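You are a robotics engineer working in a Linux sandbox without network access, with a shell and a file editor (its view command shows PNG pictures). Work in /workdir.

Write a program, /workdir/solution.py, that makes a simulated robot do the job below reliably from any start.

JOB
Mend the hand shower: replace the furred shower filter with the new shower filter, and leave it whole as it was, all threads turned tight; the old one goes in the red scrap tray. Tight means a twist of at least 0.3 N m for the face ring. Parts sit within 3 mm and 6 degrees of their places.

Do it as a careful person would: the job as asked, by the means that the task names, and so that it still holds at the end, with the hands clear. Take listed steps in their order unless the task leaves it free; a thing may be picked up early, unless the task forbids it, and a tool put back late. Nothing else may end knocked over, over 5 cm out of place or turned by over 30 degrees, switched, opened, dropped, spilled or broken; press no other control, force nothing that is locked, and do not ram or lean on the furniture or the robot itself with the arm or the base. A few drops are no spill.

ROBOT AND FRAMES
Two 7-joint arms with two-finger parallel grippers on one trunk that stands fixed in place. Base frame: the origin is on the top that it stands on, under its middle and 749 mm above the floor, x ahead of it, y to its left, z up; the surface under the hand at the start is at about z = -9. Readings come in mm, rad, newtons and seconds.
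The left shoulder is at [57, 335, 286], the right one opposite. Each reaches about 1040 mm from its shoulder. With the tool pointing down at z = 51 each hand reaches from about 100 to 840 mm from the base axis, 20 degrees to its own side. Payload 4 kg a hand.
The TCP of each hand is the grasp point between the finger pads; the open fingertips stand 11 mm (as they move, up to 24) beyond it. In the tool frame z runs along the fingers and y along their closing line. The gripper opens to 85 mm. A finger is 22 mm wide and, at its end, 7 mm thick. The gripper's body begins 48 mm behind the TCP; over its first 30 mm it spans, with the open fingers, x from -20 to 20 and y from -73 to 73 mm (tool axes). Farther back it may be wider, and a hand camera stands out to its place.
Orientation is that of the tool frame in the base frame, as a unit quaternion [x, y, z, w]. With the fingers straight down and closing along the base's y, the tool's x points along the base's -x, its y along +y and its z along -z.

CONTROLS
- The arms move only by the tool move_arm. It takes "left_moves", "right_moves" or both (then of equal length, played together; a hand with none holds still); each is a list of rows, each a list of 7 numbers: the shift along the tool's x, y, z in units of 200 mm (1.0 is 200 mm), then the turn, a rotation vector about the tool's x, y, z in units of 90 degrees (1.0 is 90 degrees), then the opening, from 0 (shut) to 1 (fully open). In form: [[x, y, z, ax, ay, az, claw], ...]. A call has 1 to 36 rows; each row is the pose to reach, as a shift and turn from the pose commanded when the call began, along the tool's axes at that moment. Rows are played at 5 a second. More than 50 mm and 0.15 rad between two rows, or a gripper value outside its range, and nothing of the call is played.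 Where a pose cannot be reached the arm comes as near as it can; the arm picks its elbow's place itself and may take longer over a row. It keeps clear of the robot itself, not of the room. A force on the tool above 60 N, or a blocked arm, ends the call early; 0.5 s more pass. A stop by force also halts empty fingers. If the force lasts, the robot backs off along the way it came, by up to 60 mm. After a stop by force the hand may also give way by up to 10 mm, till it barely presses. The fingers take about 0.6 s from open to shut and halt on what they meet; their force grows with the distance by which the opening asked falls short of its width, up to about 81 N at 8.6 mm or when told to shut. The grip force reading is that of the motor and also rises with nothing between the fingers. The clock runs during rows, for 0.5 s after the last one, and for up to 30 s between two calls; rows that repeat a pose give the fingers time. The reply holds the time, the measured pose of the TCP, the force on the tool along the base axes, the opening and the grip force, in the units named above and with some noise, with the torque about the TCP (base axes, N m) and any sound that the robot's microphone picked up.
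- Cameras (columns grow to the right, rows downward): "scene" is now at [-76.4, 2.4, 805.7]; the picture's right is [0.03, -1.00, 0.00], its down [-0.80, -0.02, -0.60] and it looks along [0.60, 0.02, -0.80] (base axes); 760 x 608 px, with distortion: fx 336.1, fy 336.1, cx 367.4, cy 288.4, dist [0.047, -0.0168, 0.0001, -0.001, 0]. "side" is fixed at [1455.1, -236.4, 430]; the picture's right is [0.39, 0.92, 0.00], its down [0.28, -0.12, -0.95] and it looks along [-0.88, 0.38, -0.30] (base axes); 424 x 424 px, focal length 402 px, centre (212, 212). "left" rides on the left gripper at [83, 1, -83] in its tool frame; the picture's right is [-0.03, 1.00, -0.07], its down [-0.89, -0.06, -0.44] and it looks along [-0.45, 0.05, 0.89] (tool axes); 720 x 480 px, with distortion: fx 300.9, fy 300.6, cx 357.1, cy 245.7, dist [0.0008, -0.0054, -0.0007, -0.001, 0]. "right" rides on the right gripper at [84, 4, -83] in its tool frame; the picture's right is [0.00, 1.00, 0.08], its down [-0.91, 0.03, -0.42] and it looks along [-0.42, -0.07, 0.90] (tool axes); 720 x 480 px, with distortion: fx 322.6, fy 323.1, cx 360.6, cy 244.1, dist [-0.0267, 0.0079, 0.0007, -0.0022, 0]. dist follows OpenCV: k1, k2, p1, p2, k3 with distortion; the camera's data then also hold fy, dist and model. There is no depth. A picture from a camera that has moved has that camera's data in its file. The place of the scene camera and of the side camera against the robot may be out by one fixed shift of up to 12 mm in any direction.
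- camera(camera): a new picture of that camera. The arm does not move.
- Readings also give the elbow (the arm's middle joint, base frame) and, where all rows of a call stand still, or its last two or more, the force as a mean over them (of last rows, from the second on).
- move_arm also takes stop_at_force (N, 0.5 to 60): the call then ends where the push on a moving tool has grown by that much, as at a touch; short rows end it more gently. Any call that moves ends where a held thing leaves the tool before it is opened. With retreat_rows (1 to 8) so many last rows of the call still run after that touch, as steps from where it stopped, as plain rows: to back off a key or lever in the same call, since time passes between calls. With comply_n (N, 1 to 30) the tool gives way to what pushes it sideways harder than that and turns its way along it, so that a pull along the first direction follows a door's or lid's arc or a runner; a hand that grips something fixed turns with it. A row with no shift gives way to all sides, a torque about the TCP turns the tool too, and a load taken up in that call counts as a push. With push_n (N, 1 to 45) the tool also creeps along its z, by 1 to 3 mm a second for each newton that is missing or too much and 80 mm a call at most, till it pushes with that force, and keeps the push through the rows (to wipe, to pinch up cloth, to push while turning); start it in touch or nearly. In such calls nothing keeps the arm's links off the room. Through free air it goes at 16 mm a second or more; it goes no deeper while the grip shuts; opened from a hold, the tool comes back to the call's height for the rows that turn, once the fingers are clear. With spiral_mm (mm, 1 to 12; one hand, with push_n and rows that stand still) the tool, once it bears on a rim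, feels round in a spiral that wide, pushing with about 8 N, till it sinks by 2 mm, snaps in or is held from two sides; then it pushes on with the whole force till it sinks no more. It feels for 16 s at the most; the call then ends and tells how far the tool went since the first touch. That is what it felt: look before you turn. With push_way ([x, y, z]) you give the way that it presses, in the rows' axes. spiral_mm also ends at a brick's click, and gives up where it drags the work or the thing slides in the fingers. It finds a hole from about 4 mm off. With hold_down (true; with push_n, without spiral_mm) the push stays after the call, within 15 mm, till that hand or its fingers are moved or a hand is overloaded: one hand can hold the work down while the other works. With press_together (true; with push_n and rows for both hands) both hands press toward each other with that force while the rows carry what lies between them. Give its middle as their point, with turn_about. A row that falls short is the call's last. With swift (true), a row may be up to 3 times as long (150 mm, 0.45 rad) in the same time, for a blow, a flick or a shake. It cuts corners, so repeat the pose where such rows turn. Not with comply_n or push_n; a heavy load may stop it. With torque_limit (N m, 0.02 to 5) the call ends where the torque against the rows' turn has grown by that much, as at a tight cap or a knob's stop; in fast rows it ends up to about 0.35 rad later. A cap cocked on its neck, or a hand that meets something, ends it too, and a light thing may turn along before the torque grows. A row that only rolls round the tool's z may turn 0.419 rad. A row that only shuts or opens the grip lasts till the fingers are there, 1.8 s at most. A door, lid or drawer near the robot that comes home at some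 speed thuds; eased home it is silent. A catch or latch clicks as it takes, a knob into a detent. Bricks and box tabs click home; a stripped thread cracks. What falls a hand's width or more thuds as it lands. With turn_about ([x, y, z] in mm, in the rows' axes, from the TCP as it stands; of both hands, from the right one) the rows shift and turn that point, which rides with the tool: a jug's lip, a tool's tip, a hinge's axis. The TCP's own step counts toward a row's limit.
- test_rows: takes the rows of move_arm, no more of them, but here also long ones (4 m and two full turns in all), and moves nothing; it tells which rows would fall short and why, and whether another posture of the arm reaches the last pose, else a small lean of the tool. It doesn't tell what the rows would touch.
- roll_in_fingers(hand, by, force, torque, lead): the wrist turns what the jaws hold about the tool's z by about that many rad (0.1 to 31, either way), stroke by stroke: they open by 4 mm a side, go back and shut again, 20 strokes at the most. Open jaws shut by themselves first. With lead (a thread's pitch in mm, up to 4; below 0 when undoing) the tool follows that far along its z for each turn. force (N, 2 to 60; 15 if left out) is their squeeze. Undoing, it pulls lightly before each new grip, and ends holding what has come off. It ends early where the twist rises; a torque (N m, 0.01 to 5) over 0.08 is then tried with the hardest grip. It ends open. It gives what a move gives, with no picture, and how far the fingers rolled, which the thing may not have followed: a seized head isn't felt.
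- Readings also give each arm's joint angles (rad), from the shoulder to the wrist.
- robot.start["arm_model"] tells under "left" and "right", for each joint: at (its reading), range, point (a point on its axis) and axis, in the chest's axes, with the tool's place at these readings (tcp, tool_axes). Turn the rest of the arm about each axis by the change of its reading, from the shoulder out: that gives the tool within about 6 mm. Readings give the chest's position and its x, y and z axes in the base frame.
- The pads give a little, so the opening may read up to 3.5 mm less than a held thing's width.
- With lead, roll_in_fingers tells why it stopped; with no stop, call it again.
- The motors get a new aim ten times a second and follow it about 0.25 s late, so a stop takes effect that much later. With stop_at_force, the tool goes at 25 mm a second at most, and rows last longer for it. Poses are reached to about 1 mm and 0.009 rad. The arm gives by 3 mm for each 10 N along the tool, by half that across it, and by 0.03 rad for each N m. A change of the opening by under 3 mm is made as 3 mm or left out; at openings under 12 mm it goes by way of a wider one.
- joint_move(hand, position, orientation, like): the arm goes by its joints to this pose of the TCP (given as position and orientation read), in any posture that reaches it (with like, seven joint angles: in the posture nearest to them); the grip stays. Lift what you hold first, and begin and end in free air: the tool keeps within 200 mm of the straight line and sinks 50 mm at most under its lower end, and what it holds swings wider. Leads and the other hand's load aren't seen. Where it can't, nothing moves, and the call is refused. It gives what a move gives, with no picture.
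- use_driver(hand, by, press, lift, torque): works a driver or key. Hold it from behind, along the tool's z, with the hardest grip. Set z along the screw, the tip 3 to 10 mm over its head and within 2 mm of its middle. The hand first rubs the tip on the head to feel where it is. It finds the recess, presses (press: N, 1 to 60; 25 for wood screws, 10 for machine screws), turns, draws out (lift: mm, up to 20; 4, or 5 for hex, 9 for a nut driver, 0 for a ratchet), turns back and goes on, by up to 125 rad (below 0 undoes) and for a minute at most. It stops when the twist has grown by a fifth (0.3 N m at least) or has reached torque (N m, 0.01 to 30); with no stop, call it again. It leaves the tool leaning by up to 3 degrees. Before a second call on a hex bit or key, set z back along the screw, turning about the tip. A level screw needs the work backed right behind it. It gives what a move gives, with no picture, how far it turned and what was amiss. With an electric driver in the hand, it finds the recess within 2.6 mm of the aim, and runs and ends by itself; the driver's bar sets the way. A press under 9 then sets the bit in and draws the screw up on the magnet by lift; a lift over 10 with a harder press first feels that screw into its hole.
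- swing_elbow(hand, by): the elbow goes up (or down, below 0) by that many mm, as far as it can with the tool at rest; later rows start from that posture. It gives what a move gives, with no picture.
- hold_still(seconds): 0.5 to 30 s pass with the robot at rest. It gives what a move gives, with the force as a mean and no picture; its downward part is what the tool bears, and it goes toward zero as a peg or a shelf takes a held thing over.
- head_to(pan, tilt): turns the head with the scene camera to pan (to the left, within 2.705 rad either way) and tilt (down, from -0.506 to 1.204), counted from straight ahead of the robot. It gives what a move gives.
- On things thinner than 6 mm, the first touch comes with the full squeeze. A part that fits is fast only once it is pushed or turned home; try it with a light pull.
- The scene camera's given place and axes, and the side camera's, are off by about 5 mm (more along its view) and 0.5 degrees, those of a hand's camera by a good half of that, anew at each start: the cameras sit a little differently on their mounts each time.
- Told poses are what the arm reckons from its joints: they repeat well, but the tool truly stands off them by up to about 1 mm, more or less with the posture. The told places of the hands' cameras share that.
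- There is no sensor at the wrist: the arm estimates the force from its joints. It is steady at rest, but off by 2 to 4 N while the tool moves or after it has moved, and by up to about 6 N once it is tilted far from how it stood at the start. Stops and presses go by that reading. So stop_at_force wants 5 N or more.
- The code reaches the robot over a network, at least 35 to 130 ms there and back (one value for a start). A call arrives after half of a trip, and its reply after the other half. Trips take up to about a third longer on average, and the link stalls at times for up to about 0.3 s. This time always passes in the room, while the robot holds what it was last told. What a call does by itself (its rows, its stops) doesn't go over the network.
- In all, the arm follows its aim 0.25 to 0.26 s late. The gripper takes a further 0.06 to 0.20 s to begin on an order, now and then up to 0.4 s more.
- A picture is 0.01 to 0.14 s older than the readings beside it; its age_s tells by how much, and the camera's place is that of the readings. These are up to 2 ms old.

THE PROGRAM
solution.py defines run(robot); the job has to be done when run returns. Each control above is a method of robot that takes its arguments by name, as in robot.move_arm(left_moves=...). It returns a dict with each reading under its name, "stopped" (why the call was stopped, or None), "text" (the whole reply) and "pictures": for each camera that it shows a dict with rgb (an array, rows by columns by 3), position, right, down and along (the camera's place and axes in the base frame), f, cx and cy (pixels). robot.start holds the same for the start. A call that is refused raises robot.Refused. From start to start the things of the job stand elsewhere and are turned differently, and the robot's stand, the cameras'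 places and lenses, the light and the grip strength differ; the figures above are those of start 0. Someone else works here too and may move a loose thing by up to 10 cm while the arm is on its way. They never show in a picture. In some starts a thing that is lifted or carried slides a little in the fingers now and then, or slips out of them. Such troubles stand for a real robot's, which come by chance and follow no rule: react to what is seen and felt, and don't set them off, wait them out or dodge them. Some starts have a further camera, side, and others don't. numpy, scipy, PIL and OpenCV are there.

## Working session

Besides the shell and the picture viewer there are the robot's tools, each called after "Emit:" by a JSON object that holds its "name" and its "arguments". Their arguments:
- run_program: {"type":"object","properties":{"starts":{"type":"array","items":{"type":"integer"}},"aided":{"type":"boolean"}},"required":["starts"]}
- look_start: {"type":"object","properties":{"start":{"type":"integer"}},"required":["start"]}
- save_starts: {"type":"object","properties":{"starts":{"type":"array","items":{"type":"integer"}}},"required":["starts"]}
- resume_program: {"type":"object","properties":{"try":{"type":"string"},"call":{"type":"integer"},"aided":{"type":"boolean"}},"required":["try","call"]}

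Start 0 reads:
clock: 0.0
left_position: [474.2, 265.3, 308.9]
left_orientation: [0.0, 1.0, 0.0, 0.0]
left_ft_force: [0.0, 0.0, 0.0]
left_wrist_torque: [-0.01, 0.01, 0.0]
left_opening: 85.3
left_gripper_force: 0.0
left_joint angles: [-0.574, 0.494, -1.145, 1.506, 0.45, 1.433, 2.555]
left_elbow: [217.9, 443.0, 659.0]
right_position: [495.4, -222.7, 310.1]
right_orientation: [0.0, 1.0, 0.0, 0.0]
right_ft_force: [0.1, 0.0, 0.1]
right_wrist_torque: [0.02, 0.04, 0.0]
right_opening: 85.3
right_gripper_force: 0.2
right_joint angles: [-0.302, 0.468, -0.86, 1.41, 0.353, 1.424, 2.585]
right_elbow: [235.1, -392.0, 664.0]
chest position: [0.1, 0.0, 285.7]
chest axes: [[1.0, -0.0004, 0.0], [0.0004, 1.0, 0.0], [0.0, 0.0, 1.0]]
head pan, tilt: [0.03, 0.923]
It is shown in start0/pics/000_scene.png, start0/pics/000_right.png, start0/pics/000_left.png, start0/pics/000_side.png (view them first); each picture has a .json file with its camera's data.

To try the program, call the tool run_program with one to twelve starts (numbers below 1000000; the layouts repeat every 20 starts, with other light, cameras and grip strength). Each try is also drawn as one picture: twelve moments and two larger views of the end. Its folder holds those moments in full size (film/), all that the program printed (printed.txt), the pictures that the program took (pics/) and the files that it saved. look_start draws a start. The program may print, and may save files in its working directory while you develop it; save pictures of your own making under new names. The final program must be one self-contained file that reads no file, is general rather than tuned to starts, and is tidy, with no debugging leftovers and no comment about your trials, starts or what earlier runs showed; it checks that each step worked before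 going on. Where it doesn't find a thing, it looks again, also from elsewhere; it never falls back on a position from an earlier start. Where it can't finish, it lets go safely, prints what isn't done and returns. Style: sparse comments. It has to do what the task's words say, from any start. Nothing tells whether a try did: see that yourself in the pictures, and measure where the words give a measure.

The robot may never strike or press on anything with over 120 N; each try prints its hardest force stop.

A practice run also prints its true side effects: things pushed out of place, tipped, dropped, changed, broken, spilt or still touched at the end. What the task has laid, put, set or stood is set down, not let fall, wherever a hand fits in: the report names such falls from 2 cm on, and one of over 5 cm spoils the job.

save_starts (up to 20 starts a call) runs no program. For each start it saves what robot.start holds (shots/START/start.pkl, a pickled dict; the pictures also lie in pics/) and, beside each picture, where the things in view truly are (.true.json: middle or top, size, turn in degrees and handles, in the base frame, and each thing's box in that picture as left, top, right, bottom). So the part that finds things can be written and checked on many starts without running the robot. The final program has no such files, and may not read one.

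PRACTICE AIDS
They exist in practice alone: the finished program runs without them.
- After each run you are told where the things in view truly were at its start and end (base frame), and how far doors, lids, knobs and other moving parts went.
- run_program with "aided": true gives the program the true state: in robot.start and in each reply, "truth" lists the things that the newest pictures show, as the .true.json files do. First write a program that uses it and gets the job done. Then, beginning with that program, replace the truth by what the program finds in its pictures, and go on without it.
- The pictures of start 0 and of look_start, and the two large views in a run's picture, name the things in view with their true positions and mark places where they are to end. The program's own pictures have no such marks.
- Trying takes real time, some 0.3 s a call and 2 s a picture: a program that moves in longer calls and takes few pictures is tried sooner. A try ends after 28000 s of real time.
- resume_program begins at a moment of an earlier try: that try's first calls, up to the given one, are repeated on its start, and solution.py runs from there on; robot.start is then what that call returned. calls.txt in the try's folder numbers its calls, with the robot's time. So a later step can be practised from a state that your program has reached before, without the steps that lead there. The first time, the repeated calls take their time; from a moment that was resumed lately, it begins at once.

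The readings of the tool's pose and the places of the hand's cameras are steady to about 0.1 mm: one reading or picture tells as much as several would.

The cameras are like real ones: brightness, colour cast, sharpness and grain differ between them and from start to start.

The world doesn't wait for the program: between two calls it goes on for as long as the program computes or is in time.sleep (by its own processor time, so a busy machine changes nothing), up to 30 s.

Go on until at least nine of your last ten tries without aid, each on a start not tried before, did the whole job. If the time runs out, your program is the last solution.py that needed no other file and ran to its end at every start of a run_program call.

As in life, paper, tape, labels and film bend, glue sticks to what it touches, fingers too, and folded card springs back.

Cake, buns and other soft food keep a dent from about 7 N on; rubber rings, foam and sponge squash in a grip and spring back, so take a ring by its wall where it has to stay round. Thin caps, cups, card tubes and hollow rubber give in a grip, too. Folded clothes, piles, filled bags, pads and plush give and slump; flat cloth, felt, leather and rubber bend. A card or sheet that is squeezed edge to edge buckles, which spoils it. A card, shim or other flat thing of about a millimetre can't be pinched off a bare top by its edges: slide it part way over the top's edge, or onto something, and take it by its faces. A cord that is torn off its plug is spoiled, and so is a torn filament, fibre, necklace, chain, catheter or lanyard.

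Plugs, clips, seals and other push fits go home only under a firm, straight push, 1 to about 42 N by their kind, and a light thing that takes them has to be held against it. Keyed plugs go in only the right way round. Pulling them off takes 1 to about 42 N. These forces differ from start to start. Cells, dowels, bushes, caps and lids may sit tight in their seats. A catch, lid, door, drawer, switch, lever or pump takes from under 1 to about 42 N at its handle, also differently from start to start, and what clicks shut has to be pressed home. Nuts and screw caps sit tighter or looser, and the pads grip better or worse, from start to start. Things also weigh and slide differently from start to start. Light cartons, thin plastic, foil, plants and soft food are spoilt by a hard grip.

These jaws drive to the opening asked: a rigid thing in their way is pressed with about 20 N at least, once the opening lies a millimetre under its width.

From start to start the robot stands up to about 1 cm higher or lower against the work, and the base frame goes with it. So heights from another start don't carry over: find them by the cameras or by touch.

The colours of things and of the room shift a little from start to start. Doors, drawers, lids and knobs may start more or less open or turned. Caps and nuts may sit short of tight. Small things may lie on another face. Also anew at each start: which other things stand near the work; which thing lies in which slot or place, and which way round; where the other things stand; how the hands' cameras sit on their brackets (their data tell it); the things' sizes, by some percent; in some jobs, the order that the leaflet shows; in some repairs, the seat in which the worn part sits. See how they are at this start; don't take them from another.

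```bash
cd /workdir; ls -laR . | head -50; cat start0/pics/*.json; nproc; python3 -c "import cv2, scipy, numpy; print(cv2.__version__, scipy.__version__, numpy.__version__)"
```

```text
.:
total 16
drwxr-xr-x  4 agent agent 4096 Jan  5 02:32 .
drwxr-xr-x 22 root  root  4096 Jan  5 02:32 ..
drwxr-xr-x  2 agent agent 4096 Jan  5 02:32 pics
drwxr-xr-x  3 agent agent 4096 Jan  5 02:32 start0

./pics:
total 8
drwxr-xr-x 2 agent agent 4096 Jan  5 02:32 .
drwxr-xr-x 4 agent agent 4096 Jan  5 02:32 ..

./start0:
total 12
drwxr-xr-x 3 agent agent 4096 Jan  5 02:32 .
drwxr-xr-x 4 agent agent 4096 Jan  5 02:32 ..
drwxr-xr-x 2 agent agent 4096 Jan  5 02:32 pics

./start0/pics:
total 1828
drwxr-xr-x 2 agent agent   4096 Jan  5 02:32 .
drwxr-xr-x 3 agent agent   4096 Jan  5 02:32 ..
-rw-r--r-- 1 agent agent    274 Jan  1  1970 000_left.json
-rw-r--r-- 1 agent agent 404085 Jan  1  1970 000_left.png
-rw-r--r-- 1 agent agent    277 Jan  1  1970 000_right.json
-rw-r--r-- 1 agent agent 469190 Jan  1  1970 000_right.png
-rw-r--r-- 1 agent agent    269 Jan  1  1970 000_scene.json
-rw-r--r-- 1 agent agent 689929 Jan  1  1970 000_scene.png
-rw-r--r-- 1 agent agent    196 Jan  1  1970 000_side.json
-rw-r--r-- 1 agent agent 276458 Jan  1  1970 000_side.png
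{"position": [390.3, 266.1, 392.7], "right": [0.0282, 0.9968, 0.0741], "down": [0.8944, -0.0582, 0.4435], "along": [0.4464, 0.0538, -0.8932], "f": 300.9, "cx": 357.1, "cy": 245.7, "fy": 300.6, "dist": [0.0008, -0.0054, -0.0007, -0.001, 0], "model": "radial", "age_s": 0.107}{"position": [411.0, -219.9, 392.8], "right": [-0.0004, 0.9971, -0.0758], "down": [0.9071, 0.0322, 0.4198], "along": [0.4211, -0.0687, -0.9044], "f": 322.6, "cx": 360.6, "cy": 244.1, "fy": 323.1, "dist": [-0.0267, 0.0079, 0.0007, -0.0022, 0], "model": "radial", "age_s": 0.116}{"position": [-76.4, 2.4, 805.7], "right": [0.0289, -0.9996, 0.0], "down": [-0.7971, -0.023, -0.6033], "along": [0.6031, 0.0174, -0.7975], "f": 336.1, "cx": 367.4, "cy": 288.4, "fy": 336.1, "dist": [0.047, -0.0168, 0.0001, -0.001, 0], "model": "radial", "age_s": 0.115}{"position": [1455.1, -236.4, 430.0], "right": [0.3947, 0.9188, 0.0], "down": [0.2765, -0.1188, -0.9537], "along": [-0.8762, 0.3764, -0.3009], "f": 402.3, "cx": 212.0, "cy": 212.0, "age_s": 0.111}2
4.12.0 1.16.1 2.3.5
```

View /workdir/start0/pics/000_scene.png

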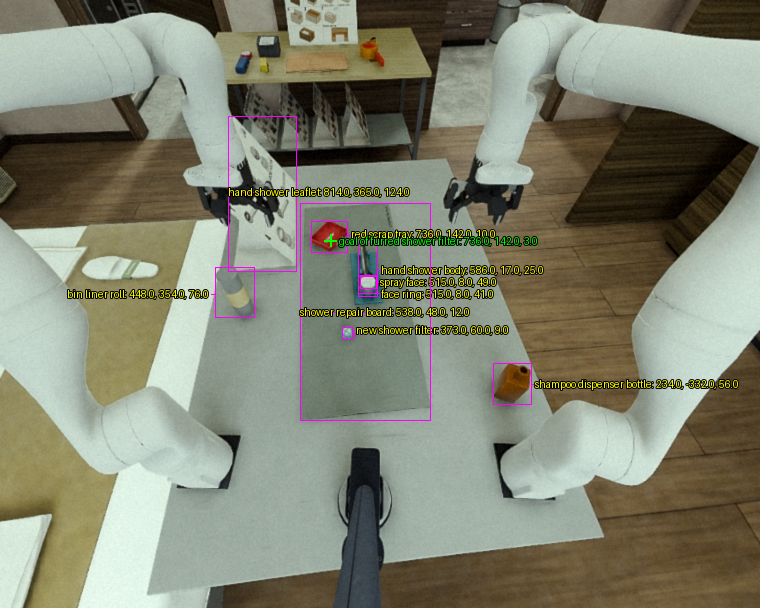

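View /workdir/start0/pics/000_right.png

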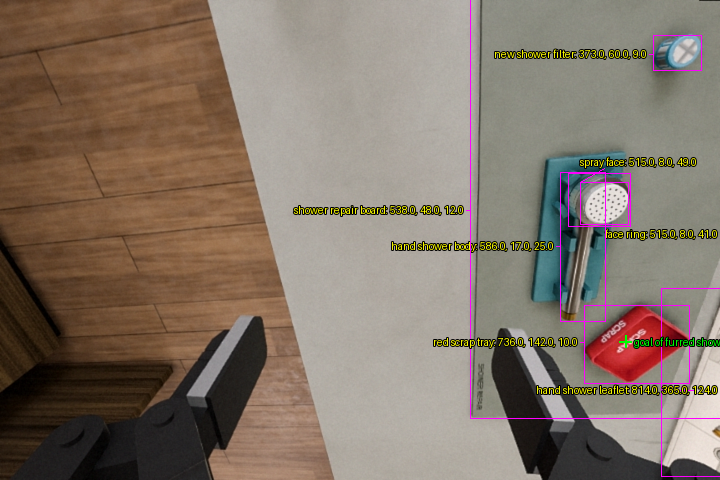

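View /workdir/start0/pics/000_left.png

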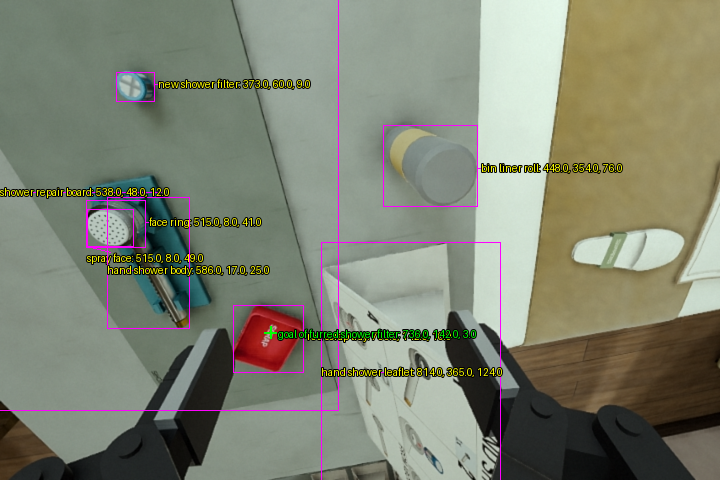

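View /workdir/start0/pics/000_side.png

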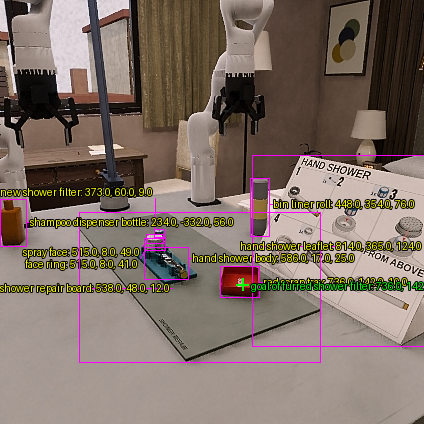

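Emit:
{"name": "save_starts", "arguments": {"starts": [0,1,2,3,4,5,6,7,8,9,10,11,12,13,14,15,16,17,18,19]}}

```text
shots/0: start.pkl, pics/000_scene.true.json, pics/000_right.true.json, pics/000_left.true.json, pics/000_side.true.json
shots/1: start.pkl, pics/000_scene.true.json, pics/000_right.true.json, pics/000_left.true.json, pics/000_side.true.json
shots/2: start.pkl, pics/000_scene.true.json, pics/000_right.true.json, pics/000_left.true.json, pics/000_side.true.json
shots/3: start.pkl, pics/000_scene.true.json, pics/000_right.true.json, pics/000_left.true.json, pics/000_side.true.json
shots/4: start.pkl, pics/000_scene.true.json, pics/000_right.true.json, pics/000_left.true.json, pics/000_side.true.json
shots/5: start.pkl, pics/000_scene.true.json, pics/000_right.true.json, pics/000_left.true.json, pics/000_side.true.json
shots/6: start.pkl, pics/000_scene.true.json, pics/000_right.true.json, pics/000_left.true.json, pics/000_side.true.json
shots/7: start.pkl, pics/000_scene.true.json, pics/000_right.true.json, pics/000_left.true.json, pics/000_side.true.json
shots/8: start.pkl, pics/000_scene.true.json, pics/000_right.true.json, pics/000_left.true.json, pics/000_side.true.json
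shots/9: start.pkl, pics/000_scene.true.json, pics/000_right.true.json, pics/000_left.true.json, pics/000_side.true.json
shots/10: start.pkl, pics/000_scene.true.json, pics/000_right.true.json, pics/000_left.true.json, pics/000_side.true.json
shots/11: start.pkl, pics/000_scene.true.json, pics/000_right.true.json, pics/000_left.true.json, pics/000_side.true.json
shots/12: start.pkl, pics/000_scene.true.json, pics/000_right.true.json, pics/000_left.true.json, pics/000_side.true.json
shots/13: start.pkl, pics/000_scene.true.json, pics/000_right.true.json, pics/000_left.true.json, pics/000_side.true.json
shots/14: start.pkl, pics/000_scene.true.json, pics/000_right.true.json, pics/000_left.true.json, pics/000_side.true.json
shots/15: start.pkl, pics/000_scene.true.json, pics/000_right.true.json, pics/000_left.true.json, pics/000_side.true.json
shots/16: start.pkl, pics/000_scene.true.json, pics/000_right.true.json, pics/000_left.true.json, pics/000_side.true.json
shots/17: start.pkl, pics/000_scene.true.json, pics/000_right.true.json, pics/000_left.true.json, pics/000_side.true.json
shots/18: start.pkl, pics/000_scene.true.json, pics/000_right.true.json, pics/000_left.true.json, pics/000_side.true.json
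shots/19: start.pkl, pics/000_scene.true.json, pics/000_right.true.json, pics/000_left.true.json, pics/000_side.true.json
```

```bash
cd /workdir; ls shots/0/pics; cat shots/0/pics/000_scene.true.json; echo; python3 -c "
import pickle
s=pickle.load(open('shots/0/start.pkl','rb'))
for k,v in s.items():
    if k=='pictures':
        for c,p in v.items(): print(c,{a:(b if a!='rgb' else b.shape) for a,b in p.items()})
    else: print(k,':',v)
"
```

```text
000_left.json
000_left.png
000_left.true.json
000_right.json
000_right.png
000_right.true.json
000_scene.json
000_scene.png
000_scene.true.json
000_side.json
000_side.png
000_side.true.json
{"time_s": 0.0, "things": [{"name": "new shower filter", "centre": [373.0, 60.0, 9.0], "size": [27.0, 27.0, 20.0], "yaw": 153.0, "tilt": 0, "foot_top_z": [-2.0, 19.0], "box": [342, 327, 352, 339]}, {"name": "spray face", "centre": [515.0, 8.0, 49.0], "size": [47.0, 46.0, 16.0], "yaw": 7.0, "tilt": 0, "foot_top_z": [41.0, 57.0], "box": [360, 275, 376, 288]}, {"name": "face ring", "centre": [515.0, 8.0, 41.0], "size": [54.0, 54.0, 16.0], "yaw": 7.0, "tilt": 0, "foot_top_z": [33.0, 49.0], "box": [358, 276, 377, 293]}, {"name": "red scrap tray", "top": [736.0, 142.0, 3.0], "size": [98.0, 78.0], "yaw": -30.0}, {"name": "bin liner roll", "centre": [448.0, 354.0, 76.0], "size": [50.0, 50.0, 170.0], "yaw": 131.0, "tilt": 0, "foot_top_z": [-9.0, 161.0], "box": [215, 267, 254, 317]}, {"name": "hand shower body", "centre": [586.0, 17.0, 25.0], "size": [197.0, 54.0, 32.0], "yaw": 7.0, "tilt": 0, "foot_top_z": [10.0, 41.0], "box": [358, 243, 377, 296]}, {"name": "shower repair board", "centre": [538.0, 48.0, 12.0], "size": [743.0, 307.0, 43.0], "yaw": 7.0, "tilt": 0, "foot_top_z": [-9.0, 34.0], "box": [300, 203, 430, 420]}, {"name": "shampoo dispenser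 bottle", "centre": [234.0, -332.0, 56.0], "size": [49.0, 49.0, 130.0], "yaw": -19.0, "tilt": 0, "foot_top_z": [-9.0, 121.0], "box": [493, 363, 531, 404]}, {"name": "red scrap tray", "centre": [736.0, 142.0, 10.0], "size": [104.0, 84.0, 24.0], "yaw": -30.0, "tilt": 0, "foot_top_z": [-2.0, 22.0], "box": [311, 221, 347, 252]}, {"name": "hand shower leaflet", "centre": [814.0, 365.0, 124.0], "size": [420.0, 193.0, 265.0], "yaw": 9.0, "tilt": 0, "foot_top_z": [-9.0, 256.0], "box": [228, 116, 296, 271]}]}
stopped : None
text : clock: 0.0
left_position: [474.2, 265.3, 308.9]
left_orientation: [0.0, 1.0, 0.0, 0.0]
left_ft_force: [0.0, 0.0, 0.0]
left_wrist_torque: [-0.01, 0.01, 0.0]
left_opening: 85.3
left_gripper_force: 0.0
left_joint angles: [-0.574, 0.494, -1.145, 1.506, 0.45, 1.433, 2.555]
left_elbow: [217.9, 443.0, 659.0]
right_position: [495.4, -222.7, 310.1]
right_orientation: [0.0, 1.0, 0.0, 0.0]
right_ft_force: [0.1, 0.0, 0.1]
right_wrist_torque: [0.02, 0.04, 0.0]
right_opening: 85.3
right_gripper_force: 0.2
right_joint angles: [-0.302, 0.468, -0.86, 1.41, 0.353, 1.424, 2.585]
right_elbow: [235.1, -392.0, 664.0]
chest position: [0.1, 0.0, 285.7]
chest axes: [[1.0, -0.0004, 0.0], [0.0004, 1.0, 0.0], [0.0, 0.0, 1.0]]
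head pan, tilt: [0.03, 0.923]
clock : 0.0
left_position : [474.2, 265.3, 308.9]
left_orientation : [0.0, 1.0, 0.0, 0.0]
left_ft_force : [0.0, 0.0, 0.0]
left_wrist_torque : [-0.01, 0.01, 0.0]
left_opening : 85.3
left_gripper_force : 0.0
left_joint angles : [-0.574, 0.494, -1.145, 1.506, 0.45, 1.433, 2.555]
left_elbow : [217.9, 443.0, 659.0]
right_position : [495.4, -222.7, 310.1]
right_orientation : [0.0, 1.0, 0.0, 0.0]
right_ft_force : [0.1, 0.0, 0.1]
right_wrist_torque : [0.02, 0.04, 0.0]
right_opening : 85.3
right_gripper_force : 0.2
right_joint angles : [-0.302, 0.468, -0.86, 1.41, 0.353, 1.424, 2.585]
right_elbow : [235.1, -392.0, 664.0]
chest position : [0.1, 0.0, 285.7]
chest axes : [[1.0, -0.0004, 0.0], [0.0004, 1.0, 0.0], [0.0, 0.0, 1.0]]
head pan, tilt : [0.03, 0.923]
scene {'position': array([-76.4,   2.4, 805.7]), 'right': array([ 0.0289, -0.9996,  0.    ]), 'down': array([-0.7971, -0.023 , -0.6033]), 'along': array([ 0.6031,  0.0174, -0.7975]), 'f': 336.1, 'cx': 367.4, 'cy': 288.4, 'fy': 336.1, 'dist': array([ 0.047 , -0.0168,  0.0001, -0.001 ,  0.    ]), 'model': 'radial', 'age_s': 0.115, 'rgb': (608, 760, 3)}
right {'position': array([ 411. , -219.9,  392.8]), 'right': array([-4.000e-04,  9.971e-01, -7.580e-02]), 'down': array([0.9071, 0.0322, 0.4198]), 'along': array([ 0.4211, -0.0687, -0.9044]), 'f': 322.6, 'cx': 360.6, 'cy': 244.1, 'fy': 323.1, 'dist': array([-0.0267,  0.0079,  0.0007, -0.0022,  0.    ]), 'model': 'radial', 'age_s': 0.116, 'rgb': (480, 720, 3)}
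left {'position': array([390.3, 266.1, 392.7]), 'right': array([0.0282, 0.9968, 0.0741]), 'down': array([ 0.8944, -0.0582,  0.4435]), 'along': array([ 0.4464,  0.0538, -0.8932]), 'f': 300.9, 'cx': 357.1, 'cy': 245.7, 'fy': 300.6, 'dist': array([ 0.0008, -0.0054, -0.0007, -0.001 ,  0.    ]), 'model': 'radial', 'age_s': 0.107, 'rgb': (480, 720, 3)}
side {'position': array([1455.1, -236.4,  430. ]), 'right': array([0.3947, 0.9188, 0.    ]), 'down': array([ 0.2765, -0.1188, -0.9537]), 'along': array([-0.8762,  0.3764, -0.3009]), 'f': 402.3, 'cx': 212.0, 'cy': 212.0, 'age_s': 0.111, 'rgb': (424, 424, 3)}
arm_model : {'left': {'at': [-0.57439, 0.4934, -1.14511, 1.5057, 0.45082, 1.43257, 2.55429], 'range': [[-3.05433, 3.05433], [-2.19911, 2.19911], [-3.05433, 3.05433], [0.03491, 2.53073], [-3.05433, 3.05433], [-2.04204, 2.04204], [-3.05433, 3.05433]], 'point': [[60.0, 330.0, -128.3], [57.1, 334.5, 0.0], [137.3, 394.0, 185.3], [218.0, 443.1, 373.4], [387.0, 323.7, 347.4], [474.2, 265.4, 332.8], [474.1, 265.3, 165.3]], 'axis': [[0.0, 0.0, -1.0], [-0.5434, 0.8395, 0.0], [0.3976, 0.2573, 0.8808], [0.449, 0.7826, -0.4313], [0.8244, -0.549, -0.1379], [0.5543, 0.8323, 0.0002], [0.0, 0.0003, -1.0]], 'slides': [False, False, False, False, False, False, False], 'tcp': [474.1, 265.4, 23.3], 'tool_axes': [[-1.0, 0.0003, 0.0], [0.0003, 1.0, 0.0003], [0.0, 0.0003, -1.0]]}, 'right': {'at': [-0.30194, 0.46792, -0.86115, 1.4097, 0.35291, 1.42401, 2.58501], 'range': [[-3.05433, 3.05433], [-2.19911, 2.19911], [-3.05433, 3.05433], [0.03491, 2.53073], [-3.05433, 3.05433], [-2.04204, 2.04204], [-3.05433, 3.05433]], 'point': [[60.0, -330.0, -128.3], [58.4, -335.1, 0.0], [147.1, -369.4, 187.8], [234.8, -392.4, 377.8], [407.0, -278.2, 349.3], [495.8, -222.7, 333.7], [495.6, -222.6, 166.3]], 'axis': [[0.0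, 0.0, 1.0], [0.2974, 0.9548, 0.0], [-0.4306, 0.1341, -0.8925], [-0.4526, 0.8234, 0.3421], [-0.8398, -0.5227, 0.147], [-0.5284, 0.849, 0.0003], [0.0007, 0.0001, 1.0]], 'slides': [False, False, False, False, False, False, False], 'tcp': [495.5, -222.6, 24.2], 'tool_axes': [[-1.0, -0.0001, 0.0007], [-0.0001, 1.0, -0.0001], [-0.0007, -0.0001, -1.0]]}}
```

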